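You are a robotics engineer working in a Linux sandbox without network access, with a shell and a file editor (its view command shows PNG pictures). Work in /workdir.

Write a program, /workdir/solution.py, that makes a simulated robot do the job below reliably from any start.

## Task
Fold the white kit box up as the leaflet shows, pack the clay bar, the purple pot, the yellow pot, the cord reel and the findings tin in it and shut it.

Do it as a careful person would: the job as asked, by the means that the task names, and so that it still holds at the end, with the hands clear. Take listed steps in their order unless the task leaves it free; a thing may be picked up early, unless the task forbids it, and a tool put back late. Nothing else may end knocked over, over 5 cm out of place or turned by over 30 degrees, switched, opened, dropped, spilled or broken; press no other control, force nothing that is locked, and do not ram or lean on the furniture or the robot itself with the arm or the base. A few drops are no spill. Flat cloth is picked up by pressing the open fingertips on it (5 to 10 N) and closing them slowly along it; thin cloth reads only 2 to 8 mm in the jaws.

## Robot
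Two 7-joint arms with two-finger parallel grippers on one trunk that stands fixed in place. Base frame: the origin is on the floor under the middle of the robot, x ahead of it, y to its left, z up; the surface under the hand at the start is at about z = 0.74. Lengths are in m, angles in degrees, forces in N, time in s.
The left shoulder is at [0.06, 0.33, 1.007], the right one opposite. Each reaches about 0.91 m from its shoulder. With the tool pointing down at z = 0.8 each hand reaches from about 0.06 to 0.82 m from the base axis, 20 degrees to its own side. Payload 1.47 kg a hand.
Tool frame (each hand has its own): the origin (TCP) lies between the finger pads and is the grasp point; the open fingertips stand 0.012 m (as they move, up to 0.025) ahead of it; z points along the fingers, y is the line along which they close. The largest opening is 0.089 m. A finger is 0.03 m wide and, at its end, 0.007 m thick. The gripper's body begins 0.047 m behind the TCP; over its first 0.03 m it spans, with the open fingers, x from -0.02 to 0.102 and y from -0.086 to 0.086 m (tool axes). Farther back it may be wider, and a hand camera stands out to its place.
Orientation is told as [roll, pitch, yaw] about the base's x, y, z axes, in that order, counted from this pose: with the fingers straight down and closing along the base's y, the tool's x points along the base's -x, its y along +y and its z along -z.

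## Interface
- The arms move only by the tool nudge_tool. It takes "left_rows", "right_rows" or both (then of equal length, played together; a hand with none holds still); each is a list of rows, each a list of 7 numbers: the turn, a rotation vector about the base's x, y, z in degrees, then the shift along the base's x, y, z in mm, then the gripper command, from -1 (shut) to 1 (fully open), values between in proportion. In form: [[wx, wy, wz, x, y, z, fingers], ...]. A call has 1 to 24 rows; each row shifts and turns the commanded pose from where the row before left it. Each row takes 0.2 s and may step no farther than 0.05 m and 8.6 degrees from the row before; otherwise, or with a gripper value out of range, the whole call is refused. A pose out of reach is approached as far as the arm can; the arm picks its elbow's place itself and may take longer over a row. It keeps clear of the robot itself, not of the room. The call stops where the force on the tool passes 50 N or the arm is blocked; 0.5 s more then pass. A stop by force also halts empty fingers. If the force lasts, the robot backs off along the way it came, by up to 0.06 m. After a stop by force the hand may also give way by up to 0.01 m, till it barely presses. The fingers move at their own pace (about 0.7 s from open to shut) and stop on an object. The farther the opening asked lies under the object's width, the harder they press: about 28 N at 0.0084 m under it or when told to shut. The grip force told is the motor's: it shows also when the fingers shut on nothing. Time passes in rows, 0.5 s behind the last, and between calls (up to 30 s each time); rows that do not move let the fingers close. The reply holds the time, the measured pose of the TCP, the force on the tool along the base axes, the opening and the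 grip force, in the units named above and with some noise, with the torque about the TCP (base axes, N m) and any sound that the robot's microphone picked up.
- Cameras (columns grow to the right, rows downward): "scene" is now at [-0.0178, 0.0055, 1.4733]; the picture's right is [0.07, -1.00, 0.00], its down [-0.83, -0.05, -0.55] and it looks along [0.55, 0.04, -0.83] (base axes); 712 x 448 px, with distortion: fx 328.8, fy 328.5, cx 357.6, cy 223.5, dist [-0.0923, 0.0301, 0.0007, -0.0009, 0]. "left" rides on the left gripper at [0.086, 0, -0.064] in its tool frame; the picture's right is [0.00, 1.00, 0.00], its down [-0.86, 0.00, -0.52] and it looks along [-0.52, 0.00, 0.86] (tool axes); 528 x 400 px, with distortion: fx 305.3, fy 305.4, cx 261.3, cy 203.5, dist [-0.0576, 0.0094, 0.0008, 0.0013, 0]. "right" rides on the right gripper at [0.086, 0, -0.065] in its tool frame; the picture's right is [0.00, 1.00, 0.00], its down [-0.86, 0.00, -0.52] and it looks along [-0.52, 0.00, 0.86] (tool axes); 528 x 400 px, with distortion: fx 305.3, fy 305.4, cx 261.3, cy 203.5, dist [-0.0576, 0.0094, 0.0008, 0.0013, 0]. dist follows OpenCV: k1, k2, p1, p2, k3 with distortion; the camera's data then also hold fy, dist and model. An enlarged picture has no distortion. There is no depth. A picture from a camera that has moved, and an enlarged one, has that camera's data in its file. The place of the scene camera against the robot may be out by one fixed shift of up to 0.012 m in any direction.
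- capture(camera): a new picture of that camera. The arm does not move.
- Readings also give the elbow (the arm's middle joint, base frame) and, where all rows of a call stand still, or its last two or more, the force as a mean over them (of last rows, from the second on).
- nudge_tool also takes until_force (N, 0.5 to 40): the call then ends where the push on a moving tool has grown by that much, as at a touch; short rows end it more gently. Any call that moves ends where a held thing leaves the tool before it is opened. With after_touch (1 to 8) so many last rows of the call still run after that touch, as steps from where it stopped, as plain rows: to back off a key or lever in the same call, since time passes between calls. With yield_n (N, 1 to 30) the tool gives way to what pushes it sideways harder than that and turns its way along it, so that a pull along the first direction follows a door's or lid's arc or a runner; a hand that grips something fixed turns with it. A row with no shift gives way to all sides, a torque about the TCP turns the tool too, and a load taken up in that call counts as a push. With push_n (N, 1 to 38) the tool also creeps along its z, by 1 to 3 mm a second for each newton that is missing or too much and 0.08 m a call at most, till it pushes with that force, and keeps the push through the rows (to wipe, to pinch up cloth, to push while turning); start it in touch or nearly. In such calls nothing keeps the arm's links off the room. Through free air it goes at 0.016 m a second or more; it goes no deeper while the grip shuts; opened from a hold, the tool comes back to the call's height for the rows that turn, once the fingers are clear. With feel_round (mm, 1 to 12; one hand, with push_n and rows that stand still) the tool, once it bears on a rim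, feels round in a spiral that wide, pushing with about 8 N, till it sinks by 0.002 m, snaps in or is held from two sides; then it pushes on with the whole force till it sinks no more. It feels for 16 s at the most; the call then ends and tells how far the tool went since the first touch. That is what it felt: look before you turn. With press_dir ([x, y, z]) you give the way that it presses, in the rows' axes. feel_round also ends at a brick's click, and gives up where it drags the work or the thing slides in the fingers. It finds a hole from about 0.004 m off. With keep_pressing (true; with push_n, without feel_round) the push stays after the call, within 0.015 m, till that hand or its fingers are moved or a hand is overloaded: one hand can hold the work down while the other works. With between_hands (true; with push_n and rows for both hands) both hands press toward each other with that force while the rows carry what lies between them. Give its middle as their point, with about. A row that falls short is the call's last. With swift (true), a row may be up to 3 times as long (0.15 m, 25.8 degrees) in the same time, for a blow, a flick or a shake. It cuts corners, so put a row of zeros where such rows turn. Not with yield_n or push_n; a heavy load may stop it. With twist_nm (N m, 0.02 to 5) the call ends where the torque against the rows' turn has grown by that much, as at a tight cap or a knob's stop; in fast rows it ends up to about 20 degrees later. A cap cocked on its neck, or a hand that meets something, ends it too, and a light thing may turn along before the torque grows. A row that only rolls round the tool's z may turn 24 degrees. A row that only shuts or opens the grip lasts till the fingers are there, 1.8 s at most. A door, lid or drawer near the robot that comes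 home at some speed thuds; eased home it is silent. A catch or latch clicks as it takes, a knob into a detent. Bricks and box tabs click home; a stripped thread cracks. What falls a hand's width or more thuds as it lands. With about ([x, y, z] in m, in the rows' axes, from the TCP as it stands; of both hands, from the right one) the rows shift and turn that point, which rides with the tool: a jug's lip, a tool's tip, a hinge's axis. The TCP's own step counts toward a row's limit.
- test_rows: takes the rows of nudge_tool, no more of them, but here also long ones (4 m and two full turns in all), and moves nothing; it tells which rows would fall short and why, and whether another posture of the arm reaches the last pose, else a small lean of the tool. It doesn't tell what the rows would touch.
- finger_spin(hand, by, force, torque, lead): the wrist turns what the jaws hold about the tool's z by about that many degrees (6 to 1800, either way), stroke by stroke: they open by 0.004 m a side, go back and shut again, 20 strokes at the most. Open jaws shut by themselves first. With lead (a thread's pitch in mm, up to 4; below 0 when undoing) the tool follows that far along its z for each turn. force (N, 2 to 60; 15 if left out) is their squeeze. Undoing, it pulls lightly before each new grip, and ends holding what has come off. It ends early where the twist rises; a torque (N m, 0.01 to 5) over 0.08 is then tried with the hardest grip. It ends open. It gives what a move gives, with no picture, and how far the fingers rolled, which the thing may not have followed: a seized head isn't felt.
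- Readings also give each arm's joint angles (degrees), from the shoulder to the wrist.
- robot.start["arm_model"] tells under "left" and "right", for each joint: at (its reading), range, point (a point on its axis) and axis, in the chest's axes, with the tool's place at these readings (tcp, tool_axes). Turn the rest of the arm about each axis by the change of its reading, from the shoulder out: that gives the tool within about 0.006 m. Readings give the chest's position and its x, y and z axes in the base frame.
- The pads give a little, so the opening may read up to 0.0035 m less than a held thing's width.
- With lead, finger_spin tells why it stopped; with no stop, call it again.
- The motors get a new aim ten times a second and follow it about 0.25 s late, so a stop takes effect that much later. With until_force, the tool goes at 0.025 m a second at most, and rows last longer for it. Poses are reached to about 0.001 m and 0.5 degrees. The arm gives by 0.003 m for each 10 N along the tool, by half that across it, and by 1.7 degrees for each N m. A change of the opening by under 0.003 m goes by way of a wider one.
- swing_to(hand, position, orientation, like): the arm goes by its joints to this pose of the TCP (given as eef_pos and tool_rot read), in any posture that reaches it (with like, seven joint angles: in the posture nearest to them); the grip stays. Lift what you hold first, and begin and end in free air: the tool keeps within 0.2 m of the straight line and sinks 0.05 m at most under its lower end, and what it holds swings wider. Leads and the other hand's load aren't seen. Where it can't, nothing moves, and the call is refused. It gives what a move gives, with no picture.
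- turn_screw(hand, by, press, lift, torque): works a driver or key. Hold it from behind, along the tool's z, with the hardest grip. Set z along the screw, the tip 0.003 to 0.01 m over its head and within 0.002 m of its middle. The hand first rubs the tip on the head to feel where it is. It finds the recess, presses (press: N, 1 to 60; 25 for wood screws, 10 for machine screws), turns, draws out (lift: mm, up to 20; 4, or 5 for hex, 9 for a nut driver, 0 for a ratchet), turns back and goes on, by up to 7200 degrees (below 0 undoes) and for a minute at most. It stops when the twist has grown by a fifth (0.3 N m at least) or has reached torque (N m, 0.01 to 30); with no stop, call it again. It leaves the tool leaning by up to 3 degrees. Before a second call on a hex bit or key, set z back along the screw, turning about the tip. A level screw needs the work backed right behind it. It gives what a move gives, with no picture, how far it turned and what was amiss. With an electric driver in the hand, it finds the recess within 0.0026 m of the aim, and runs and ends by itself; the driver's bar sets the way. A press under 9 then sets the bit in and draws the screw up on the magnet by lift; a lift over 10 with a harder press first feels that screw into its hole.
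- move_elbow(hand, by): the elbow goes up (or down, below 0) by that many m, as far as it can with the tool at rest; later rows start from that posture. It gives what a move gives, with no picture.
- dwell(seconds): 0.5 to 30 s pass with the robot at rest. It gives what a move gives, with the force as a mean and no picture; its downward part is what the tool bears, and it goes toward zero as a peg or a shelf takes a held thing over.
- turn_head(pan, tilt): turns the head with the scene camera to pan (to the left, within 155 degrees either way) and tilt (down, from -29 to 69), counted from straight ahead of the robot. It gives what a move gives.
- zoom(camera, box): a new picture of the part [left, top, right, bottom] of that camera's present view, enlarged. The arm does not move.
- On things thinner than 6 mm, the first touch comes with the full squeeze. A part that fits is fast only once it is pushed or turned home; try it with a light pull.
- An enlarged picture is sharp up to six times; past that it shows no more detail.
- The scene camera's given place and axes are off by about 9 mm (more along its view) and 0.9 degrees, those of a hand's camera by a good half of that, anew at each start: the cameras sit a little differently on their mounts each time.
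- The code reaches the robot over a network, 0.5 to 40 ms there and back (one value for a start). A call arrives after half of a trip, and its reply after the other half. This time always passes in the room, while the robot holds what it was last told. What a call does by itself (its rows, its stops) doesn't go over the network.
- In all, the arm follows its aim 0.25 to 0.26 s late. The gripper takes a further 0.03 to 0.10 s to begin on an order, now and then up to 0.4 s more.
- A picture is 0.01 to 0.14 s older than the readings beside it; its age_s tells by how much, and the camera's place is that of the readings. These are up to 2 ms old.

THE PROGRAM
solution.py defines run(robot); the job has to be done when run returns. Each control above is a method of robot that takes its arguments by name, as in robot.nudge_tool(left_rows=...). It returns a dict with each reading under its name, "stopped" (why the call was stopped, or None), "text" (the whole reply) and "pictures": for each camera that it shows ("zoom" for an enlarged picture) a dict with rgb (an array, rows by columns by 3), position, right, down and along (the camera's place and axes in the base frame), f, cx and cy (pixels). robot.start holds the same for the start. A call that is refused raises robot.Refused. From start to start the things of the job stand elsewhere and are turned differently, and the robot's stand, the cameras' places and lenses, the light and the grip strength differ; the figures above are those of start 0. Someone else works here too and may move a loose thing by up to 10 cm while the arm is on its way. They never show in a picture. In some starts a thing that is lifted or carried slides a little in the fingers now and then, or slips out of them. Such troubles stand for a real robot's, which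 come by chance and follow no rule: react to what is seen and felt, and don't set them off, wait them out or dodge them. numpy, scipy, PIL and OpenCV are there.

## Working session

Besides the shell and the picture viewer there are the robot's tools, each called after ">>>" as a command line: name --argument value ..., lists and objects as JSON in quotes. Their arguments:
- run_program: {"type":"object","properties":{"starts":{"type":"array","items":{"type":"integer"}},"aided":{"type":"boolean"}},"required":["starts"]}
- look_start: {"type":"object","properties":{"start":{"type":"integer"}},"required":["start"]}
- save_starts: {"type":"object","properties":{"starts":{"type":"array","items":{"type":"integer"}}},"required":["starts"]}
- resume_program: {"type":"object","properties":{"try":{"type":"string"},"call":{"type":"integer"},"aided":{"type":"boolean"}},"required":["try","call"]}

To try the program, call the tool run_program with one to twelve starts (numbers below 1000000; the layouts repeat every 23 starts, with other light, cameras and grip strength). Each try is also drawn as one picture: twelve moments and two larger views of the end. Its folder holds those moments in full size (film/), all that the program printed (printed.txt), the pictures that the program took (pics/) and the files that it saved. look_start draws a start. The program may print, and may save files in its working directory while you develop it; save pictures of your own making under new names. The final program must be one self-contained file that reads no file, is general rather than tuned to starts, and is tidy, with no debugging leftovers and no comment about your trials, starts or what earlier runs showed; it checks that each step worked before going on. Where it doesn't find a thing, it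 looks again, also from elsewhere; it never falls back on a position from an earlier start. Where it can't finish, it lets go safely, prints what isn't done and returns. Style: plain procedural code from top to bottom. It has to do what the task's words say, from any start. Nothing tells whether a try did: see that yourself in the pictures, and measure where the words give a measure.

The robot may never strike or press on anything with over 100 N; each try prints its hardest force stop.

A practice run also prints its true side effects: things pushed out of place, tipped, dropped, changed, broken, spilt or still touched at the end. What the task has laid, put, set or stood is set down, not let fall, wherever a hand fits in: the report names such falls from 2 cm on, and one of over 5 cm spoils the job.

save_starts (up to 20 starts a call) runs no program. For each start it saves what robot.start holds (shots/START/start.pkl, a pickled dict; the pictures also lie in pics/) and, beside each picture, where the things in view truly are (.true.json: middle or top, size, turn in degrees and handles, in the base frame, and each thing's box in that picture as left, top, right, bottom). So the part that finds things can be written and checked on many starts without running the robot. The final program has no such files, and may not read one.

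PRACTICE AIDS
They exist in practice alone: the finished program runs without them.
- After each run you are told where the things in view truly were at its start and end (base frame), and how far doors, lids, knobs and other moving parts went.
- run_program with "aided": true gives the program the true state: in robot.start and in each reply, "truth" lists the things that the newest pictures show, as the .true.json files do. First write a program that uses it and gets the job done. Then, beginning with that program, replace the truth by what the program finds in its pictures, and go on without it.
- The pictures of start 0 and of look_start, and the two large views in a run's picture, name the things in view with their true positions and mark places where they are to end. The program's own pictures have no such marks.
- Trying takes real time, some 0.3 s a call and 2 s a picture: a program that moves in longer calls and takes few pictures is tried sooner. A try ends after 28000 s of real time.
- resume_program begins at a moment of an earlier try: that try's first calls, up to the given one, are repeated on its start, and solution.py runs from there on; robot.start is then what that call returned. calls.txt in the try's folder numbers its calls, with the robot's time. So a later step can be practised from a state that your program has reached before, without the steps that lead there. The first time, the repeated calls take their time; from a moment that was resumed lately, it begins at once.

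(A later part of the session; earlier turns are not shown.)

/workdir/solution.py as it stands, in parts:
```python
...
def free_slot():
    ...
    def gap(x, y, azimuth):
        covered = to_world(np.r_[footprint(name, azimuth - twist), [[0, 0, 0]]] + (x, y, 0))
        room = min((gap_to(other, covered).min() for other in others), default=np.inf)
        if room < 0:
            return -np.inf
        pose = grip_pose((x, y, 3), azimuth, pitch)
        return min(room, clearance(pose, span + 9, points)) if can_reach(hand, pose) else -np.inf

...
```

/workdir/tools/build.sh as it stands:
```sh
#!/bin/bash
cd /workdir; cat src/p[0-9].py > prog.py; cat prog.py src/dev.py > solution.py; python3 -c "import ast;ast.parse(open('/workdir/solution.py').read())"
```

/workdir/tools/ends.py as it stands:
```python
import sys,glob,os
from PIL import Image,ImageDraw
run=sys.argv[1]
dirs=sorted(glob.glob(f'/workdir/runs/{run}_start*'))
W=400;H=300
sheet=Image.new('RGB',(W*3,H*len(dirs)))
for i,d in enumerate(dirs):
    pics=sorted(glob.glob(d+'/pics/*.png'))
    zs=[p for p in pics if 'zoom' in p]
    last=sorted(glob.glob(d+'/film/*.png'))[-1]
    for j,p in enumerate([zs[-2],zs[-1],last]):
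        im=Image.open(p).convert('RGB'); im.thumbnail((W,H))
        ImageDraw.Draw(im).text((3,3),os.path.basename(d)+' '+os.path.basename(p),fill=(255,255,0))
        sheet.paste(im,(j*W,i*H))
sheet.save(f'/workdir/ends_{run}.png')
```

View /workdir/tmp.png

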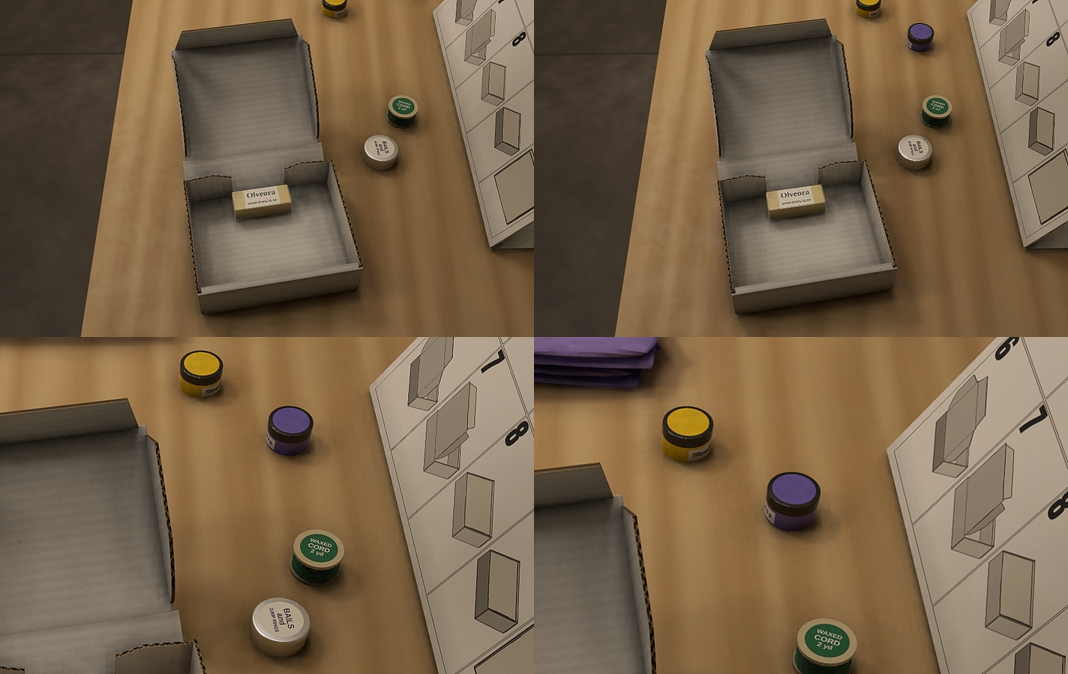

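```bash
cd /workdir; cp src_bak_107/p*.py src/; sed -i 's/        if room < 0:/        if room <= 0:/' src/p7.py; tools/build.sh; cp prog.py solution.py; cp prog.py prog_108.py; diff prog_107.py solution.py; awk 'length>120' solution.py; grep -c "pickle\|truth" solution.py
```

```text
1647c1647
<         if room < 0:
---
>         if room <= 0:
0
```

>>> run_program --starts '[118,119,123,124,139]'

```text
start 118: the program ran to its end; ended at 1015 s after 526 calls; force stops 0; side effects: none; picture: runs/108_start118/film.png
truly, at the start (base frame, m): white kit box middle [0.494, 0.012, 0.741], turned -86.0 degrees; clay bar middle [0.628, -0.18, 0.751], turned -149.0 degrees; white kit box inside top [0.495, 0.012, 0.743], turned -86.0 degrees; purple pot middle [0.813, -0.183, 0.752], turned 108.0 degrees; yellow pot middle [0.73, -0.157, 0.752], turned -8.0 degrees; cord reel middle [0.353, -0.133, 0.752], turned 16.0 degrees; findings tin middle [0.482, -0.179, 0.75], turned -47.0 degrees; leaflet middle [0.532, -0.339, 0.873], turned 178.0 degrees; white kit box left side middle [0.485, 0.125, 0.741], turned to -0.0 degrees (shut 90.0, open 0.0); white kit box front wall middle [0.393, 0.004, 0.741], turned to -0.0 degrees (shut 90.0, open 0.0); white kit box left front ear middle [0.383, 0.117, 0.741], turned to -0.0 degrees (shut 90.0, open 0.0); white kit box wall top middle [0.365, 0.002, 0.741], turned to -0.0 degrees (shut 90.0, open 0.0); white kit box inner wall middle [0.337, 0.0, 0.741], turned to 0.0 degrees (shut 90.0, open 0.0); white kit box back wall middle [0.595, 0.02, 0.741], turned to -0.0 degrees (shut 90.0, open 0.0); white kit box left back ear middle [0.585, 0.133, 0.741], turned to 0.0 degrees (shut 90.0, open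 0.0); white kit box right side middle [0.502, -0.101, 0.741], turned to -0.0 degrees (shut 90.0, open 0.0)
truly, at the end (base frame, m): white kit box middle [0.416, -0.016, 0.741], turned -81.0 degrees; clay bar middle [0.467, -0.006, 0.757], turned -81.0 degrees; purple pot middle [0.424, 0.022, 0.755], turned 107.0 degrees; yellow pot middle [0.435, -0.049, 0.755], turned -9.0 degrees; cord reel middle [0.375, 0.014, 0.755], turned 108.0 degrees; findings tin middle [0.388, -0.057, 0.753], turned -118.0 degrees; leaflet middle [0.532, -0.339, 0.873], turned 178.0 degrees; white kit box left side middle [0.403, 0.072, 0.766], turned to 89.7 degrees (shut 90.0, open 0.0); white kit box left lid wing middle [0.408, 0.067, 0.769], turned to 95.1 degrees (shut 90.0, open 0.0); white kit box left back ear middle [0.479, 0.056, 0.766], turned to 89.4 degrees (shut 90.0, open 0.0); white kit box right side middle [0.43, -0.104, 0.766], turned to 89.7 degrees (shut 90.0, open 0.0); white kit box left front ear middle [0.334, 0.032, 0.766], turned to 89.6 degrees (shut 90.0, open 0.0); white kit box right lid wing middle [0.434, -0.098, 0.768], turned to 90.7 degrees (shut 90.0, open 0.0); white kit box lid middle [0.423, -0.015, 0.787], turned to 94.9 degrees (shut 90.0, open 0.0); white kit box back wall middle [0.493, -0.004, 0.766], turned to 87.6 degrees (shut 90.0, open 0.0); white kit box right back ear middle [0.498, -0.066, 0.766], turned to 89.4 degrees (shut 90.0, open 0.0)
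truly, parts that move: white kit box left side turns from 90 (shut) to 0 (open) degrees: -0 at the start, -0 to 126.3 on the way, 89.7 at the end; white kit box front wall turns from 90 (shut) to 0 (open) degrees: -0 at the start, -0.1 to 90.6 on the way, 89.4 at the end; white kit box left front ear turns from 90 (shut) to 0 (open) degrees: -0 at the start, -0 to 162.7 on the way, 89.6 at the end; white kit box wall top turns from 90 (shut) to 0 (open) degrees: -0 at the start, -0 to 89.3 on the way, 87 at the end; white kit box inner wall turns from 90 (shut) to 0 (open) degrees: 0 at the start, 0 to 110.7 on the way, 92.2 at the end; white kit box back wall turns from 90 (shut) to 0 (open) degrees: -0 at the start, -0.1 to 90.4 on the way, 87.6 at the end; white kit box left back ear turns from 90 (shut) to 0 (open) degrees: 0 at the start, 0 to 161.5 on the way, 89.4 at the end; white kit box right side turns from 90 (shut) to 0 (open) degrees: -0 at the start, -0 to 125 on the way, 89.7 at the end
Trouble in pack: stopped in row 8 (right hand): the held thing left the tool; the commanded pose is now the measured one
Trouble in pack: stopped in row 10 (right hand): the held thing left the tool; the commanded pose is now the measured one
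The box is folded, packed and shut.

start 119: the program ran to its end; ended at 907 s after 469 calls; force stops 0; side effects: none; picture: runs/108_start119/film.png
truly, at the start (base frame, m): white kit box middle [0.555, 0.126, 0.741], turned -45.0 degrees; clay bar middle [0.833, 0.087, 0.751], turned -25.0 degrees; white kit box inside top [0.557, 0.127, 0.743], turned -45.0 degrees; purple pot middle [0.915, 0.189, 0.752], turned -100.0 degrees; yellow pot middle [0.677, -0.09, 0.752], turned 167.0 degrees; cord reel middle [0.598, -0.106, 0.752], turned -123.0 degrees; findings tin middle [0.625, -0.238, 0.75], turned 172.0 degrees; white kit box left side middle [0.475, 0.207, 0.741], turned to 0.0 degrees (shut 90.0, open 0.0); white kit box left front ear middle [0.403, 0.135, 0.741], turned to -0.0 degrees (shut 90.0, open 0.0); white kit box left back ear middle [0.547, 0.277, 0.741], turned to 0.0 degrees (shut 90.0, open 0.0); white kit box front wall middle [0.483, 0.055, 0.741], turned to -0.0 degrees (shut 90.0, open 0.0); white kit box wall top middle [0.463, 0.035, 0.741], turned to -0.0 degrees (shut 90.0, open 0.0); white kit box inner wall middle [0.444, 0.016, 0.741], turned to 0.0 degrees (shut 90.0, open 0.0); white kit box back wall middle [0.627, 0.197, 0.741], turned to -0.0 degrees (shut 90.0, open 0.0); white kit box right front ear middle [0.562, -0.027, 0.741], turned to -0.0 degrees (shut 90.0, open 0.0); white kit box left lid wing middle [0.626, 0.34, 0.741], turned to 0.0 degrees (shut 90.0, open 0.0)
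truly, at the end (base frame, m): white kit box middle [0.402, 0.052, 0.741], turned -81.0 degrees; purple pot middle [0.375, 0.011, 0.755], turned 148.0 degrees; white kit box left side middle [0.388, 0.14, 0.766], turned to 89.7 degrees (shut 90.0, open 0.0); white kit box left lid wing middle [0.394, 0.135, 0.768], turned to 93.9 degrees (shut 90.0, open 0.0); white kit box right side middle [0.417, -0.036, 0.766], turned to 89.7 degrees (shut 90.0, open 0.0); white kit box right lid wing middle [0.421, -0.03, 0.768], turned to 90.9 degrees (shut 90.0, open 0.0); white kit box left back ear middle [0.465, 0.125, 0.766], turned to 89.5 degrees (shut 90.0, open 0.0); white kit box left front ear middle [0.32, 0.099, 0.766], turned to 89.6 degrees (shut 90.0, open 0.0); white kit box right back ear middle [0.485, 0.003, 0.766], turned to 89.5 degrees (shut 90.0, open 0.0); white kit box right front ear middle [0.34, -0.019, 0.766], turned to 89.6 degrees (shut 90.0, open 0.0); white kit box lid middle [0.409, 0.053, 0.787], turned to 95.0 degrees (shut 90.0, open 0.0); white kit box wall top middle [0.33, 0.04, 0.791], turned to 87.0 degrees (shut 90.0, open 0.0); white kit box back wall middle [0.479, 0.064, 0.766], turned to 87.6 degrees (shut 90.0, open 0.0); white kit box inner wall middle [0.334, 0.041, 0.767], turned to 92.1 degrees (shut 90.0, open 0.0); white kit box lid flap middle [0.338, 0.041, 0.764], turned to 84.7 degrees (shut 90.0, open 0.0); white kit box front wall middle [0.327, 0.039, 0.766], turned to 89.4 degrees (shut 90.0, open 0.0)
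truly, parts that move: white kit box left side turns from 90 (shut) to 0 (open) degrees: 0 at the start, 0 to 126.4 on the way, 89.7 at the end; white kit box left front ear turns from 90 (shut) to 0 (open) degrees: -0 at the start, -0 to 162.3 on the way, 89.6 at the end; white kit box left back ear turns from 90 (shut) to 0 (open) degrees: 0 at the start, 0 to 162 on the way, 89.5 at the end; white kit box front wall turns from 90 (shut) to 0 (open) degrees: -0 at the start, -0.1 to 90.6 on the way, 89.4 at the end; white kit box wall top turns from 90 (shut) to 0 (open) degrees: -0 at the start, -0 to 89.1 on the way, 87 at the end; white kit box inner wall turns from 90 (shut) to 0 (open) degrees: 0 at the start, 0 to 110.7 on the way, 92.1 at the end; white kit box back wall turns from 90 (shut) to 0 (open) degrees: -0 at the start, -0.4 to 90.5 on the way, 87.6 at the end; white kit box right front ear turns from 90 (shut) to 0 (open) degrees: -0 at the start, -0 to 163.2 on the way, 89.6 at the end
The box is folded, packed and shut.

start 123: the program ran to its end; ended at 919 s after 486 calls; force stops 0; side effects: none; picture: runs/108_start123/film.png
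truly, at the start (base frame, m): white kit box middle [0.484, 0.059, 0.741], turned -89.0 degrees; clay bar middle [0.76, -0.178, 0.751], turned -42.0 degrees; white kit box inside top [0.486, 0.059, 0.743], turned -89.0 degrees; purple pot middle [0.897, -0.194, 0.752], turned 153.0 degrees; yellow pot middle [0.806, -0.082, 0.752], turned 65.0 degrees; cord reel middle [0.612, -0.116, 0.752], turned -59.0 degrees; findings tin middle [0.444, -0.199, 0.75], turned -49.0 degrees; white kit box right front ear middle [0.383, -0.056, 0.741], turned to -0.0 degrees (shut 90.0, open 0.0); white kit box right side middle [0.485, -0.055, 0.741], turned to 0.0 degrees (shut 90.0, open 0.0); white kit box front wall middle [0.383, 0.057, 0.741], turned to -0.0 degrees (shut 90.0, open 0.0); white kit box wall top middle [0.355, 0.057, 0.741], turned to -0.0 degrees (shut 90.0, open 0.0); white kit box inner wall middle [0.327, 0.056, 0.741], turned to 0.0 degrees (shut 90.0, open 0.0); white kit box left front ear middle [0.38, 0.171, 0.741], turned to -0.0 degrees (shut 90.0, open 0.0); white kit box left side middle [0.482, 0.172, 0.741], turned to 0.0 degrees (shut 90.0, open 0.0); leaflet middle [0.608, -0.355, 0.873], turned -179.0 degrees; white kit box right back ear middle [0.586, -0.053, 0.741], turned to 0.0 degrees (shut 90.0, open 0.0)
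truly, at the end (base frame, m): white kit box middle [0.393, 0.056, 0.741], turned -84.0 degrees; white kit box left side middle [0.384, 0.145, 0.766], turned to 89.7 degrees (shut 90.0, open 0.0); white kit box left lid wing middle [0.389, 0.138, 0.768], turned to 96.2 degrees (shut 90.0, open 0.0); white kit box right side middle [0.401, -0.033, 0.766], turned to 89.7 degrees (shut 90.0, open 0.0); white kit box right lid wing middle [0.406, -0.028, 0.768], turned to 90.7 degrees (shut 90.0, open 0.0); white kit box left front ear middle [0.314, 0.108, 0.766], turned to 89.6 degrees (shut 90.0, open 0.0); white kit box right back ear middle [0.472, 0.002, 0.766], turned to 89.4 degrees (shut 90.0, open 0.0); white kit box left back ear middle [0.46, 0.124, 0.766], turned to 89.4 degrees (shut 90.0, open 0.0); leaflet middle [0.608, -0.355, 0.873], turned -179.0 degrees; white kit box lid middle [0.4, 0.057, 0.787], turned to 95.0 degrees (shut 90.0, open 0.0); white kit box wall top middle [0.319, 0.049, 0.791], turned to 86.9 degrees (shut 90.0, open 0.0); white kit box right front ear middle [0.325, -0.011, 0.766], turned to 89.6 degrees (shut 90.0, open 0.0); white kit box inner wall middle [0.323, 0.049, 0.767], turned to 92.2 degrees (shut 90.0, open 0.0); white kit box lid flap middle [0.328, 0.049, 0.764], turned to 84.7 degrees (shut 90.0, open 0.0); white kit box front wall middle [0.316, 0.048, 0.766], turned to 89.4 degrees (shut 90.0, open 0.0); white kit box back wall middle [0.47, 0.064, 0.766], turned to 87.6 degrees (shut 90.0, open 0.0)
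truly, parts that move: white kit box right front ear turns from 90 (shut) to 0 (open) degrees: -0 at the start, -0 to 162.5 on the way, 89.6 at the end; white kit box right side turns from 90 (shut) to 0 (open) degrees: 0 at the start, 0 to 125.1 on the way, 89.7 at the end; white kit box front wall turns from 90 (shut) to 0 (open) degrees: -0 at the start, -0.1 to 90.6 on the way, 89.4 at the end; white kit box wall top turns from 90 (shut) to 0 (open) degrees: -0 at the start, -0 to 89.4 on the way, 86.9 at the end; white kit box inner wall turns from 90 (shut) to 0 (open) degrees: 0 at the start, 0 to 110.6 on the way, 92.2 at the end; white kit box left front ear turns from 90 (shut) to 0 (open) degrees: -0 at the start, -0 to 161.8 on the way, 89.6 at the end; white kit box left side turns from 90 (shut) to 0 (open) degrees: 0 at the start, -0.1 to 127.3 on the way, 89.7 at the end; white kit box right back ear turns from 90 (shut) to 0 (open) degrees: 0 at the start, 0 to 162.7 on the way, 89.4 at the end
Trouble in fold_side: the fingertip slips off the card's edge
The box is folded, packed and shut.

start 124: the program ran to its end; ended at 924 s after 481 calls; force stops 0; side effects: none; picture: runs/108_start124/film.png
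truly, at the start (base frame, m): white kit box middle [0.583, 0.093, 0.741], turned -25.0 degrees; clay bar middle [0.729, -0.109, 0.751], turned 162.0 degrees; white kit box inside top [0.584, 0.094, 0.743], turned -25.0 degrees; purple pot middle [0.824, 0.213, 0.752], turned 65.0 degrees; yellow pot middle [0.782, 0.054, 0.752], turned 51.0 degrees; cord reel middle [0.581, -0.285, 0.752], turned 38.0 degrees; findings tin middle [0.608, -0.172, 0.75], turned 53.0 degrees; white kit box left side middle [0.48, 0.14, 0.741], turned to 0.0 degrees (shut 90.0, open 0.0); white kit box left back ear middle [0.522, 0.232, 0.741], turned to 0.0 degrees (shut 90.0, open 0.0); white kit box left front ear middle [0.437, 0.047, 0.741], turned to -0.0 degrees (shut 90.0, open 0.0); white kit box inner wall middle [0.517, -0.05, 0.741], turned to -0.0 degrees (shut 90.0, open 0.0); white kit box wall top middle [0.529, -0.025, 0.741], turned to -0.0 degrees (shut 90.0, open 0.0); white kit box back wall middle [0.625, 0.184, 0.741], turned to -0.0 degrees (shut 90.0, open 0.0); white kit box front wall middle [0.541, 0.001, 0.741], turned to -0.0 degrees (shut 90.0, open 0.0); white kit box left lid wing middle [0.573, 0.318, 0.741], turned to 0.0 degrees (shut 90.0, open 0.0); white kit box right front ear middle [0.643, -0.048, 0.741], turned to -0.0 degrees (shut 90.0, open 0.0)
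truly, at the end (base frame, m): white kit box middle [0.414, -0.019, 0.741], turned -76.0 degrees; yellow pot middle [0.436, -0.049, 0.755], turned 85.0 degrees; white kit box left side middle [0.393, 0.067, 0.766], turned to 89.7 degrees (shut 90.0, open 0.0); white kit box left lid wing middle [0.399, 0.063, 0.768], turned to 93.4 degrees (shut 90.0, open 0.0); white kit box left back ear middle [0.471, 0.059, 0.766], turned to 89.5 degrees (shut 90.0, open 0.0); white kit box right side middle [0.436, -0.105, 0.766], turned to 89.7 degrees (shut 90.0, open 0.0); white kit box right lid wing middle [0.44, -0.099, 0.768], turned to 92.1 degrees (shut 90.0, open 0.0); white kit box lid middle [0.421, -0.017, 0.787], turned to 95.0 degrees (shut 90.0, open 0.0); white kit box left front ear middle [0.329, 0.021, 0.766], turned to 89.6 degrees (shut 90.0, open 0.0); white kit box back wall middle [0.49, 0.0, 0.766], turned to 87.6 degrees (shut 90.0, open 0.0); white kit box right back ear middle [0.501, -0.061, 0.766], turned to 89.5 degrees (shut 90.0, open 0.0); white kit box wall top middle [0.343, -0.037, 0.791], turned to 86.4 degrees (shut 90.0, open 0.0); white kit box lid flap middle [0.351, -0.035, 0.764], turned to 84.7 degrees (shut 90.0, open 0.0); white kit box inner wall middle [0.347, -0.036, 0.767], turned to 92.8 degrees (shut 90.0, open 0.0); white kit box front wall middle [0.34, -0.038, 0.766], turned to 89.4 degrees (shut 90.0, open 0.0)
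truly, parts that move: white kit box left side turns from 90 (shut) to 0 (open) degrees: 0 at the start, -0.1 to 125 on the way, 89.7 at the end; white kit box left back ear turns from 90 (shut) to 0 (open) degrees: 0 at the start, 0 to 164 on the way, 89.5 at the end; white kit box left front ear turns from 90 (shut) to 0 (open) degrees: -0 at the start, -0 to 164.1 on the way, 89.6 at the end; white kit box inner wall turns from 90 (shut) to 0 (open) degrees: -0 at the start, -0 to 110.5 on the way, 92.8 at the end; white kit box wall top turns from 90 (shut) to 0 (open) degrees: -0 at the start, -0 to 88.9 on the way, 86.4 at the end; white kit box back wall turns from 90 (shut) to 0 (open) degrees: -0 at the start, -0.4 to 90.5 on the way, 87.6 at the end; white kit box front wall turns from 90 (shut) to 0 (open) degrees: -0 at the start, -0 to 90.6 on the way, 89.4 at the end; white kit box left lid wing turns from 90 (shut) to 0 (open) degrees: 0 at the start, 0 to 162 on the way, 93.4 at the end
Trouble in pack: stopped in row 21 (left hand): the held thing left the tool; the commanded pose is now the measured one
The box is folded, packed and shut.

start 139: the program ran to its end; ended at 869 s after 455 calls; force stops 0; side effects: none; picture: runs/108_start139/film.png
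truly, at the start (base frame, m): white kit box middle [0.452, 0.022, 0.741], turned -93.0 degrees; clay bar middle [0.616, -0.189, 0.751], turned 156.0 degrees; white kit box inside top [0.453, 0.022, 0.743], turned -93.0 degrees; purple pot middle [0.814, -0.069, 0.752], turned 102.0 degrees; yellow pot middle [0.819, -0.151, 0.752], turned -52.0 degrees; cord reel middle [0.519, -0.214, 0.752], turned 44.0 degrees; findings tin middle [0.431, -0.196, 0.75], turned 174.0 degrees; leaflet middle [0.61, -0.359, 0.873], turned -180.0 degrees; white kit box left side middle [0.457, 0.136, 0.741], turned to 0.0 degrees (shut 90.0, open 0.0); white kit box left back ear middle [0.558, 0.13, 0.741], turned to 0.0 degrees (shut 90.0, open 0.0); white kit box back wall middle [0.553, 0.017, 0.741], turned to -0.0 degrees (shut 90.0, open 0.0); white kit box left front ear middle [0.355, 0.141, 0.741], turned to -0.0 degrees (shut 90.0, open 0.0); white kit box front wall middle [0.35, 0.027, 0.741], turned to -0.0 degrees (shut 90.0, open 0.0); white kit box right back ear middle [0.546, -0.096, 0.741], turned to 0.0 degrees (shut 90.0, open 0.0); white kit box left lid wing middle [0.657, 0.115, 0.741], turned to 0.0 degrees (shut 90.0, open 0.0); white kit box lid middle [0.649, 0.012, 0.741], turned to 0.0 degrees (shut 90.0, open 0.0)
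truly, at the end (base frame, m): white kit box middle [0.415, 0.015, 0.741], turned -84.0 degrees; leaflet middle [0.61, -0.359, 0.873], turned -180.0 degrees; white kit box left side middle [0.405, 0.104, 0.766], turned to 89.7 degrees (shut 90.0, open 0.0); white kit box left lid wing middle [0.411, 0.098, 0.768], turned to 94.7 degrees (shut 90.0, open 0.0); white kit box left back ear middle [0.481, 0.084, 0.766], turned to 89.5 degrees (shut 90.0, open 0.0); white kit box right side middle [0.425, -0.074, 0.766], turned to 89.7 degrees (shut 90.0, open 0.0); white kit box right lid wing middle [0.429, -0.068, 0.768], turned to 90.9 degrees (shut 90.0, open 0.0); white kit box left front ear middle [0.335, 0.066, 0.766], turned to 89.6 degrees (shut 90.0, open 0.0); white kit box right back ear middle [0.495, -0.038, 0.766], turned to 89.5 degrees (shut 90.0, open 0.0); white kit box lid middle [0.422, 0.016, 0.787], turned to 95.0 degrees (shut 90.0, open 0.0); white kit box wall top middle [0.342, 0.007, 0.791], turned to 87.2 degrees (shut 90.0, open 0.0); white kit box back wall middle [0.492, 0.024, 0.766], turned to 87.6 degrees (shut 90.0, open 0.0); white kit box right front ear middle [0.349, -0.053, 0.766], turned to 89.6 degrees (shut 90.0, open 0.0); white kit box inner wall middle [0.346, 0.007, 0.767], turned to 91.9 degrees (shut 90.0, open 0.0); white kit box lid flap middle [0.35, 0.008, 0.764], turned to 84.7 degrees (shut 90.0, open 0.0); white kit box front wall middle [0.339, 0.006, 0.766], turned to 89.4 degrees (shut 90.0, open 0.0)
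truly, parts that move: white kit box left side turns from 90 (shut) to 0 (open) degrees: 0 at the start, 0 to 126.9 on the way, 89.7 at the end; white kit box left back ear turns from 90 (shut) to 0 (open) degrees: 0 at the start, 0 to 164.9 on the way, 89.5 at the end; white kit box back wall turns from 90 (shut) to 0 (open) degrees: -0 at the start, -0.3 to 90.5 on the way, 87.6 at the end; white kit box left front ear turns from 90 (shut) to 0 (open) degrees: -0 at the start, -0 to 159.7 on the way, 89.6 at the end; white kit box front wall turns from 90 (shut) to 0 (open) degrees: -0 at the start, -0.1 to 90.6 on the way, 89.4 at the end; white kit box right back ear turns from 90 (shut) to 0 (open) degrees: 0 at the start, 0 to 158.1 on the way, 89.5 at the end; white kit box left lid wing turns from 90 (shut) to 0 (open) degrees: 0 at the start, 0 to 164.1 on the way, 94.7 at the end; white kit box lid turns from 90 (shut) to 0 (open) degrees: 0 at the start, -7.4 to 95.1 on the way, 95 at the end
Trouble in pack: the clay bar has moved
The box is folded, packed and shut.
```

>>> run_program --starts '[131,132,134,135,120]'

```text
start 131: the program ran to its end; ended at 855 s after 432 calls; force stops 0; side effects: none; picture: runs/109_start131/film.png
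truly, at the start (base frame, m): white kit box middle [0.551, 0.012, 0.741], turned -81.0 degrees; clay bar middle [0.637, -0.185, 0.751], turned 64.0 degrees; white kit box inside top [0.553, 0.012, 0.743], turned -81.0 degrees; purple pot middle [0.809, -0.104, 0.752], turned 52.0 degrees; yellow pot middle [0.788, -0.189, 0.752], turned 98.0 degrees; cord reel middle [0.533, -0.2, 0.752], turned 19.0 degrees; findings tin middle [0.421, -0.195, 0.75], turned 80.0 degrees; white kit box left front ear middle [0.432, 0.108, 0.741], turned to -0.0 degrees (shut 90.0, open 0.0); white kit box left side middle [0.533, 0.124, 0.741], turned to 0.0 degrees (shut 90.0, open 0.0); white kit box front wall middle [0.451, -0.004, 0.741], turned to -0.0 degrees (shut 90.0, open 0.0); white kit box right front ear middle [0.468, -0.116, 0.741], turned to -0.0 degrees (shut 90.0, open 0.0); white kit box left back ear middle [0.633, 0.14, 0.741], turned to 0.0 degrees (shut 90.0, open 0.0); white kit box wall top middle [0.424, -0.009, 0.741], turned to -0.0 degrees (shut 90.0, open 0.0); white kit box inner wall middle [0.397, -0.013, 0.741], turned to 0.0 degrees (shut 90.0, open 0.0); white kit box back wall middle [0.651, 0.028, 0.741], turned to -0.0 degrees (shut 90.0, open 0.0); white kit box right side middle [0.569, -0.1, 0.741], turned to 0.0 degrees (shut 90.0, open 0.0)
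truly, at the end (base frame, m): white kit box middle [0.411, 0.002, 0.741], turned -81.0 degrees; leaflet middle [0.615, -0.358, 0.873], turned 179.0 degrees; white kit box left side middle [0.397, 0.09, 0.766], turned to 89.7 degrees (shut 90.0, open 0.0); white kit box left lid wing middle [0.403, 0.085, 0.768], turned to 93.8 degrees (shut 90.0, open 0.0); white kit box left back ear middle [0.474, 0.074, 0.766], turned to 89.5 degrees (shut 90.0, open 0.0); white kit box left front ear middle [0.329, 0.05, 0.766], turned to 89.6 degrees (shut 90.0, open 0.0); white kit box right side middle [0.424, -0.086, 0.766], turned to 89.7 degrees (shut 90.0, open 0.0); white kit box right lid wing middle [0.428, -0.081, 0.768], turned to 90.4 degrees (shut 90.0, open 0.0); white kit box lid middle [0.418, 0.003, 0.787], turned to 95.0 degrees (shut 90.0, open 0.0); white kit box right back ear middle [0.493, -0.048, 0.766], turned to 89.5 degrees (shut 90.0, open 0.0); white kit box back wall middle [0.487, 0.014, 0.766], turned to 87.6 degrees (shut 90.0, open 0.0); white kit box wall top middle [0.338, -0.009, 0.791], turned to 87.4 degrees (shut 90.0, open 0.0); white kit box inner wall middle [0.342, -0.009, 0.767], turned to 91.8 degrees (shut 90.0, open 0.0); white kit box lid flap middle [0.346, -0.008, 0.764], turned to 84.7 degrees (shut 90.0, open 0.0); white kit box front wall middle [0.335, -0.01, 0.766], turned to 89.4 degrees (shut 90.0, open 0.0)
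truly, parts that move: white kit box left front ear turns from 90 (shut) to 0 (open) degrees: -0 at the start, -0 to 161.4 on the way, 89.6 at the end; white kit box left side turns from 90 (shut) to 0 (open) degrees: 0 at the start, 0 to 125.2 on the way, 89.7 at the end; white kit box front wall turns from 90 (shut) to 0 (open) degrees: -0 at the start, -0.1 to 90.6 on the way, 89.4 at the end; white kit box right front ear turns from 90 (shut) to 0 (open) degrees: -0 at the start, -0 to 162.5 on the way, 89.6 at the end; white kit box left back ear turns from 90 (shut) to 0 (open) degrees: 0 at the start, 0 to 162.6 on the way, 89.5 at the end; white kit box wall top turns from 90 (shut) to 0 (open) degrees: -0 at the start, -0 to 89.5 on the way, 87.4 at the end; white kit box inner wall turns from 90 (shut) to 0 (open) degrees: 0 at the start, 0 to 110.5 on the way, 91.8 at the end; white kit box back wall turns from 90 (shut) to 0 (open) degrees: -0 at the start, -0.1 to 90.5 on the way, 87.6 at the end
The box is folded, packed and shut.

start 132: the program ran to its end; ended at 926 s after 473 calls; force stops 0; side effects: none; picture: runs/109_start132/film.png
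truly, at the start (base frame, m): white kit box middle [0.608, 0.191, 0.741], turned -26.0 degrees; clay bar middle [0.835, 0.153, 0.751], turned -155.0 degrees; white kit box inside top [0.609, 0.193, 0.743], turned -26.0 degrees; purple pot middle [0.904, 0.267, 0.752], turned -12.0 degrees; yellow pot middle [0.781, 0.091, 0.752], turned -153.0 degrees; cord reel middle [0.719, 0.001, 0.752], turned 66.0 degrees; findings tin middle [0.623, -0.168, 0.75], turned -75.0 degrees; white kit box left side middle [0.506, 0.241, 0.741], turned to 0.0 degrees (shut 90.0, open 0.0); white kit box left front ear middle [0.461, 0.149, 0.741], turned to -0.0 degrees (shut 90.0, open 0.0); white kit box left back ear middle [0.55, 0.331, 0.741], turned to 0.0 degrees (shut 90.0, open 0.0); white kit box front wall middle [0.564, 0.1, 0.741], turned to -0.0 degrees (shut 90.0, open 0.0); white kit box wall top middle [0.552, 0.075, 0.741], turned to -0.0 degrees (shut 90.0, open 0.0); white kit box inner wall middle [0.54, 0.05, 0.741], turned to 0.0 degrees (shut 90.0, open 0.0); white kit box back wall middle [0.653, 0.282, 0.741], turned to -0.0 degrees (shut 90.0, open 0.0); white kit box left lid wing middle [0.603, 0.416, 0.741], turned to 0.0 degrees (shut 90.0, open 0.0); white kit box lid middle [0.695, 0.369, 0.741], turned to 0.0 degrees (shut 90.0, open 0.0)
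truly, at the end (base frame, m): white kit box middle [0.411, 0.126, 0.741], turned -97.0 degrees; yellow pot middle [0.431, 0.162, 0.755], turned -177.0 degrees; white kit box right back ear middle [0.477, 0.055, 0.766], turned to 89.4 degrees (shut 90.0, open 0.0); white kit box right lid wing middle [0.406, 0.041, 0.768], turned to 90.9 degrees (shut 90.0, open 0.0); white kit box right side middle [0.401, 0.037, 0.766], turned to 89.7 degrees (shut 90.0, open 0.0); white kit box left side middle [0.422, 0.214, 0.766], turned to 89.7 degrees (shut 90.0, open 0.0); white kit box left lid wing middle [0.426, 0.208, 0.768], turned to 92.8 degrees (shut 90.0, open 0.0); white kit box wall top middle [0.338, 0.134, 0.791], turned to 87.1 degrees (shut 90.0, open 0.0); white kit box lid middle [0.418, 0.125, 0.787], turned to 95.0 degrees (shut 90.0, open 0.0); white kit box back wall middle [0.489, 0.116, 0.766], turned to 87.6 degrees (shut 90.0, open 0.0); white kit box front wall middle [0.335, 0.135, 0.766], turned to 89.4 degrees (shut 90.0, open 0.0); white kit box inner wall middle [0.342, 0.134, 0.767], turned to 92.0 degrees (shut 90.0, open 0.0); white kit box lid flap middle [0.347, 0.133, 0.764], turned to 84.7 degrees (shut 90.0, open 0.0); white kit box right front ear middle [0.331, 0.075, 0.766], turned to 89.6 degrees (shut 90.0, open 0.0); white kit box left back ear middle [0.492, 0.178, 0.766], turned to 89.4 degrees (shut 90.0, open 0.0); leaflet middle [0.884, -0.047, 0.873], turned -135.0 degrees
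truly, parts that move: white kit box left side turns from 90 (shut) to 0 (open) degrees: 0 at the start, 0 to 123.9 on the way, 89.7 at the end; white kit box left front ear turns from 90 (shut) to 0 (open) degrees: -0 at the start, -0 to 163.5 on the way, 89.6 at the end; white kit box left back ear turns from 90 (shut) to 0 (open) degrees: 0 at the start, 0 to 162.3 on the way, 89.4 at the end; white kit box front wall turns from 90 (shut) to 0 (open) degrees: -0 at the start, -0.1 to 90.6 on the way, 89.4 at the end; white kit box wall top turns from 90 (shut) to 0 (open) degrees: -0 at the start, -0 to 89.3 on the way, 87.1 at the end; white kit box inner wall turns from 90 (shut) to 0 (open) degrees: 0 at the start, 0 to 110.4 on the way, 92 at the end; white kit box back wall turns from 90 (shut) to 0 (open) degrees: -0 at the start, -0.1 to 90.5 on the way, 87.6 at the end; white kit box left lid wing turns from 90 (shut) to 0 (open) degrees: 0 at the start, 0 to 160.5 on the way, 92.8 at the end
The box is folded, packed and shut.

start 134: the program ran to its end; ended at 906 s after 466 calls; force stops 0; side effects: none; picture: runs/109_start134/film.png
truly, at the start (base frame, m): white kit box middle [0.568, 0.067, 0.741], turned -102.0 degrees; clay bar middle [0.734, -0.202, 0.751], turned -162.0 degrees; white kit box inside top [0.57, 0.067, 0.743], turned -102.0 degrees; purple pot middle [0.881, -0.238, 0.752], turned 87.0 degrees; yellow pot middle [0.831, -0.108, 0.752], turned -5.0 degrees; cord reel middle [0.609, -0.184, 0.752], turned -114.0 degrees; findings tin middle [0.542, -0.147, 0.75], turned -175.0 degrees; leaflet middle [0.61, -0.358, 0.873], turned -180.0 degrees; white kit box inner wall middle [0.415, 0.1, 0.741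], turned to 0.0 degrees (shut 90.0, open 0.0); white kit box left front ear middle [0.492, 0.2, 0.741], turned to -0.0 degrees (shut 90.0, open 0.0); white kit box wall top middle [0.442, 0.095, 0.741], turned to -0.0 degrees (shut 90.0, open 0.0); white kit box front wall middle [0.469, 0.089, 0.741], turned to -0.0 degrees (shut 90.0, open 0.0); white kit box left side middle [0.592, 0.178, 0.741], turned to 0.0 degrees (shut 90.0, open 0.0); white kit box right front ear middle [0.444, -0.022, 0.741], turned to -0.0 degrees (shut 90.0, open 0.0); white kit box right side middle [0.544, -0.044, 0.741], turned to 0.0 degrees (shut 90.0, open 0.0); white kit box left back ear middle [0.691, 0.156, 0.741], turned to 0.0 degrees (shut 90.0, open 0.0)
truly, at the end (base frame, m): white kit box middle [0.409, 0.036, 0.741], turned -84.0 degrees; white kit box left side middle [0.4, 0.125, 0.766], turned to 89.7 degrees (shut 90.0, open 0.0); white kit box left lid wing middle [0.405, 0.119, 0.768], turned to 93.9 degrees (shut 90.0, open 0.0); white kit box right side middle [0.419, -0.052, 0.766], turned to 89.7 degrees (shut 90.0, open 0.0); white kit box right lid wing middle [0.423, -0.047, 0.768], turned to 90.9 degrees (shut 90.0, open 0.0); leaflet middle [0.61, -0.358, 0.873], turned -180.0 degrees; white kit box left back ear middle [0.476, 0.105, 0.766], turned to 89.5 degrees (shut 90.0, open 0.0); white kit box left front ear middle [0.33, 0.088, 0.766], turned to 89.6 degrees (shut 90.0, open 0.0); white kit box right back ear middle [0.489, -0.017, 0.766], turned to 89.5 degrees (shut 90.0, open 0.0); white kit box lid middle [0.416, 0.037, 0.787], turned to 95.0 degrees (shut 90.0, open 0.0); white kit box wall top middle [0.336, 0.028, 0.791], turned to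 87.2 degrees (shut 90.0, open 0.0); white kit box right front ear middle [0.343, -0.031, 0.766], turned to 89.6 degrees (shut 90.0, open 0.0); white kit box inner wall middle [0.34, 0.029, 0.767], turned to 91.9 degrees (shut 90.0, open 0.0); white kit box back wall middle [0.487, 0.045, 0.766], turned to 87.6 degrees (shut 90.0, open 0.0); white kit box lid flap middle [0.345, 0.029, 0.764], turned to 84.7 degrees (shut 90.0, open 0.0); white kit box front wall middle [0.333, 0.028, 0.766], turned to 89.4 degrees (shut 90.0, open 0.0)
truly, parts that move: white kit box inner wall turns from 90 (shut) to 0 (open) degrees: 0 at the start, 0 to 110.5 on the way, 91.9 at the end; white kit box left front ear turns from 90 (shut) to 0 (open) degrees: -0 at the start, -0 to 163.1 on the way, 89.6 at the end; white kit box wall top turns from 90 (shut) to 0 (open) degrees: -0 at the start, -0 to 89.4 on the way, 87.2 at the end; white kit box front wall turns from 90 (shut) to 0 (open) degrees: -0 at the start, -0.1 to 90.7 on the way, 89.4 at the end; white kit box left side turns from 90 (shut) to 0 (open) degrees: 0 at the start, 0 to 126 on the way, 89.7 at the end; white kit box right front ear turns from 90 (shut) to 0 (open) degrees: -0 at the start, -0 to 161.6 on the way, 89.6 at the end; white kit box right side turns from 90 (shut) to 0 (open) degrees: 0 at the start, 0 to 125.3 on the way, 89.7 at the end; white kit box left back ear turns from 90 (shut) to 0 (open) degrees: 0 at the start, 0 to 160.2 on the way, 89.5 at the end
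The box is folded, packed and shut.

start 135: the program ran to its end; ended at 1047 s after 553 calls; force stops 0; side effects: none; picture: runs/109_start135/film.png
truly, at the start (base frame, m): white kit box middle [0.512, 0.057, 0.741], turned -77.0 degrees; clay bar middle [0.681, -0.177, 0.751], turned -111.0 degrees; white kit box inside top [0.513, 0.058, 0.743], turned -77.0 degrees; purple pot middle [0.758, -0.172, 0.752], turned 161.0 degrees; yellow pot middle [0.857, -0.264, 0.752], turned -93.0 degrees; cord reel middle [0.453, -0.164, 0.752], turned 90.0 degrees; findings tin middle [0.325, -0.259, 0.75], turned -70.0 degrees; white kit box left side middle [0.486, 0.168, 0.741], turned to 0.0 degrees (shut 90.0, open 0.0); white kit box left front ear middle [0.386, 0.144, 0.741], turned to -0.0 degrees (shut 90.0, open 0.0); white kit box front wall middle [0.413, 0.034, 0.741], turned to -0.0 degrees (shut 90.0, open 0.0); white kit box wall top middle [0.386, 0.028, 0.741], turned to -0.0 degrees (shut 90.0, open 0.0); leaflet middle [0.6, -0.347, 0.873], turned -180.0 degrees; white kit box inner wall middle [0.359, 0.022, 0.741], turned to -0.0 degrees (shut 90.0, open 0.0); white kit box left back ear middle [0.584, 0.191, 0.741], turned to 0.0 degrees (shut 90.0, open 0.0); white kit box back wall middle [0.61, 0.08, 0.741], turned to -0.0 degrees (shut 90.0, open 0.0); white kit box right side middle [0.538, -0.053, 0.741], turned to 0.0 degrees (shut 90.0, open 0.0)
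truly, at the end (base frame, m): white kit box middle [0.404, 0.054, 0.741], turned -86.0 degrees; white kit box left side middle [0.398, 0.143, 0.766], turned to 89.7 degrees (shut 90.0, open 0.0); white kit box left lid wing middle [0.403, 0.137, 0.768], turned to 95.0 degrees (shut 90.0, open 0.0); white kit box right side middle [0.409, -0.035, 0.766], turned to 89.7 degrees (shut 90.0, open 0.0); white kit box right lid wing middle [0.414, -0.029, 0.768], turned to 90.9 degrees (shut 90.0, open 0.0); white kit box left front ear middle [0.327, 0.109, 0.766], turned to 89.6 degrees (shut 90.0, open 0.0); leaflet middle [0.6, -0.347, 0.873], turned -180.0 degrees; white kit box right back ear middle [0.481, -0.003, 0.766], turned to 89.5 degrees (shut 90.0, open 0.0); white kit box left back ear middle [0.473, 0.12, 0.766], turned to 89.5 degrees (shut 90.0, open 0.0); white kit box lid middle [0.411, 0.055, 0.787], turned to 95.0 degrees (shut 90.0, open 0.0); white kit box wall top middle [0.33, 0.05, 0.791], turned to 87.1 degrees (shut 90.0, open 0.0); white kit box right front ear middle [0.334, -0.01, 0.766], turned to 89.6 degrees (shut 90.0, open 0.0); white kit box inner wall middle [0.334, 0.05, 0.767], turned to 92.0 degrees (shut 90.0, open 0.0); white kit box lid flap middle [0.339, 0.05, 0.764], turned to 84.7 degrees (shut 90.0, open 0.0); white kit box front wall middle [0.327, 0.049, 0.766], turned to 89.4 degrees (shut 90.0, open 0.0); white kit box back wall middle [0.481, 0.059, 0.766], turned to 87.6 degrees (shut 90.0, open 0.0)
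truly, parts that move: white kit box left side turns from 90 (shut) to 0 (open) degrees: 0 at the start, 0 to 125.4 on the way, 89.7 at the end; white kit box left front ear turns from 90 (shut) to 0 (open) degrees: -0 at the start, -0 to 162.8 on the way, 89.6 at the end; white kit box front wall turns from 90 (shut) to 0 (open) degrees: -0 at the start, -0.1 to 90.6 on the way, 89.4 at the end; white kit box wall top turns from 90 (shut) to 0 (open) degrees: -0 at the start, -0 to 89.2 on the way, 87.1 at the end; white kit box inner wall turns from 90 (shut) to 0 (open) degrees: -0 at the start, -0 to 110.5 on the way, 92 at the end; white kit box left back ear turns from 90 (shut) to 0 (open) degrees: 0 at the start, 0 to 163.6 on the way, 89.5 at the end; white kit box back wall turns from 90 (shut) to 0 (open) degrees: -0 at the start, -0.2 to 90.5 on the way, 87.6 at the end; white kit box right side turns from 90 (shut) to 0 (open) degrees: 0 at the start, 0 to 127.3 on the way, 89.7 at the end
Trouble in pack: the purple pot has moved
Trouble in pack: stopped in row 20 (left hand): the held thing left the tool; the commanded pose is now the measured one
The box is folded, packed and shut.

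start 120: the program ran to its end; ended at 856 s after 447 calls; force stops 0; side effects: none; picture: runs/109_start120/film.png
truly, at the start (base frame, m): white kit box middle [0.504, 0.029, 0.741], turned -65.0 degrees; clay bar middle [0.64, -0.169, 0.751], turned 149.0 degrees; white kit box inside top [0.506, 0.03, 0.743], turned -65.0 degrees; purple pot middle [0.737, -0.129, 0.752], turned 156.0 degrees; yellow pot middle [0.778, -0.2, 0.752], turned -33.0 degrees; cord reel middle [0.544, -0.164, 0.752], turned 174.0 degrees; findings tin middle [0.404, -0.207, 0.75], turned 77.0 degrees; white kit box left side middle [0.456, 0.132, 0.741], turned to 0.0 degrees (shut 90.0, open 0.0); white kit box front wall middle [0.413, -0.014, 0.741], turned to -0.0 degrees (shut 90.0, open 0.0); white kit box left front ear middle [0.364, 0.089, 0.741], turned to -0.0 degrees (shut 90.0, open 0.0); white kit box wall top middle [0.387, -0.025, 0.741], turned to -0.0 degrees (shut 90.0, open 0.0); white kit box right front ear middle [0.46, -0.117, 0.741], turned to -0.0 degrees (shut 90.0, open 0.0); white kit box back wall middle [0.596, 0.072, 0.741], turned to -0.0 degrees (shut 90.0, open 0.0); white kit box inner wall middle [0.363, -0.037, 0.741], turned to -0.0 degrees (shut 90.0, open 0.0); white kit box left back ear middle [0.548, 0.175, 0.741], turned to 0.0 degrees (shut 90.0, open 0.0); leaflet middle [0.626, -0.36, 0.873], turned 179.0 degrees
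truly, at the end (base frame, m): white kit box middle [0.412, 0.02, 0.741], turned -83.0 degrees; white kit box left side middle [0.402, 0.109, 0.766], turned to 89.7 degrees (shut 90.0, open 0.0); white kit box left lid wing middle [0.407, 0.103, 0.768], turned to 94.3 degrees (shut 90.0, open 0.0); white kit box right side middle [0.423, -0.068, 0.766], turned to 89.7 degrees (shut 90.0, open 0.0); white kit box right lid wing middle [0.427, -0.063, 0.768], turned to 90.9 degrees (shut 90.0, open 0.0); leaflet middle [0.626, -0.36, 0.873], turned 179.0 degrees; white kit box left back ear middle [0.478, 0.09, 0.766], turned to 89.5 degrees (shut 90.0, open 0.0); white kit box left front ear middle [0.332, 0.071, 0.766], turned to 89.6 degrees (shut 90.0, open 0.0); white kit box right back ear middle [0.493, -0.032, 0.766], turned to 89.5 degrees (shut 90.0, open 0.0); white kit box lid middle [0.419, 0.021, 0.787], turned to 95.0 degrees (shut 90.0, open 0.0); white kit box right front ear middle [0.347, -0.048, 0.766], turned to 89.6 degrees (shut 90.0, open 0.0); white kit box wall top middle [0.339, 0.011, 0.791], turned to 87.1 degrees (shut 90.0, open 0.0); white kit box back wall middle [0.489, 0.03, 0.766], turned to 87.6 degrees (shut 90.0, open 0.0); white kit box inner wall middle [0.343, 0.012, 0.767], turned to 92.1 degrees (shut 90.0, open 0.0); white kit box lid flap middle [0.348, 0.013, 0.764], turned to 84.7 degrees (shut 90.0, open 0.0); white kit box front wall middle [0.336, 0.011, 0.766], turned to 89.4 degrees (shut 90.0, open 0.0)
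truly, parts that move: white kit box left side turns from 90 (shut) to 0 (open) degrees: 0 at the start, 0 to 124.5 on the way, 89.7 at the end; white kit box front wall turns from 90 (shut) to 0 (open) degrees: -0 at the start, -0.1 to 90.6 on the way, 89.4 at the end; white kit box left front ear turns from 90 (shut) to 0 (open) degrees: -0 at the start, -0 to 163.2 on the way, 89.6 at the end; white kit box wall top turns from 90 (shut) to 0 (open) degrees: -0 at the start, -0 to 89.3 on the way, 87.1 at the end; white kit box right front ear turns from 90 (shut) to 0 (open) degrees: -0 at the start, -0 to 164 on the way, 89.6 at the end; white kit box back wall turns from 90 (shut) to 0 (open) degrees: -0 at the start, -0.1 to 90.5 on the way, 87.6 at the end; white kit box inner wall turns from 90 (shut) to 0 (open) degrees: -0 at the start, -0 to 110.4 on the way, 92.1 at the end; white kit box left back ear turns from 90 (shut) to 0 (open) degrees: 0 at the start, 0 to 163.2 on the way, 89.5 at the end
The box is folded, packed and shut.
```

```bash
cd /workdir; python3 tools/ends.py 108; python3 tools/ends.py 109; cmp solution.py prog_108.py && cmp solution.py runs/109_start120/solution.py && echo "solution.py is the tested file"; grep -n "#" solution.py | grep -v "# -----" | cut -c1-140
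```

```text
solution.py is the tested file
21:S = {}  # the robot, its last readings and all that has been found out so far
337:BROW = np.linspace((-125.7, -78, 0), (-125.7, 78, 0), 40)  # the crease that shows as an edge once the rim is on top
663:TIN_SIDE = {WOOD: (94, 73, 44), CARD: (123, 116, 98)}  # it mirrors what is round it
664:THINGS = {  # length, width, height; size and colour of the patch on top; bands of colour, from and to which height
672:TILTS = (0, 90, 180)  # upright; on its side, with its top toward its own y; upside down
693:        if name == "findings tin":  # its upright faces mirror the ground
908:# For each stage: the card's outline, where fingertips come down beside it, what has to lie on the table,
909:# the right wrist's place nearest to the robot, and the farthest places, each with the hands that may go there.
978:    cost += 0.8 * (boxes[:, 2] - 22).clip(0) + 8 * (boxes[:, 2] - 46).clip(0)  # turned farther, the arms would cross
1237:    play({"left": [[lean[1], -lean[0], 0, 0, 0, 0, 1]]})  # level, so that both fingers bear alike
1364:    blocks = np.array([  # each from and to: (toward the camera, aside, up from the fingertips)
1393:        if not S["held"]:  # upright for most of the way, which keeps the wrist away from the shoulder
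1408:    if not S["held"] and wandering(hand) > 32:  # left as it is, the elbow would swing outward on the way
1789:        with suppress(RuntimeError):  # one arm may be in the other's way until that one has risen too
```

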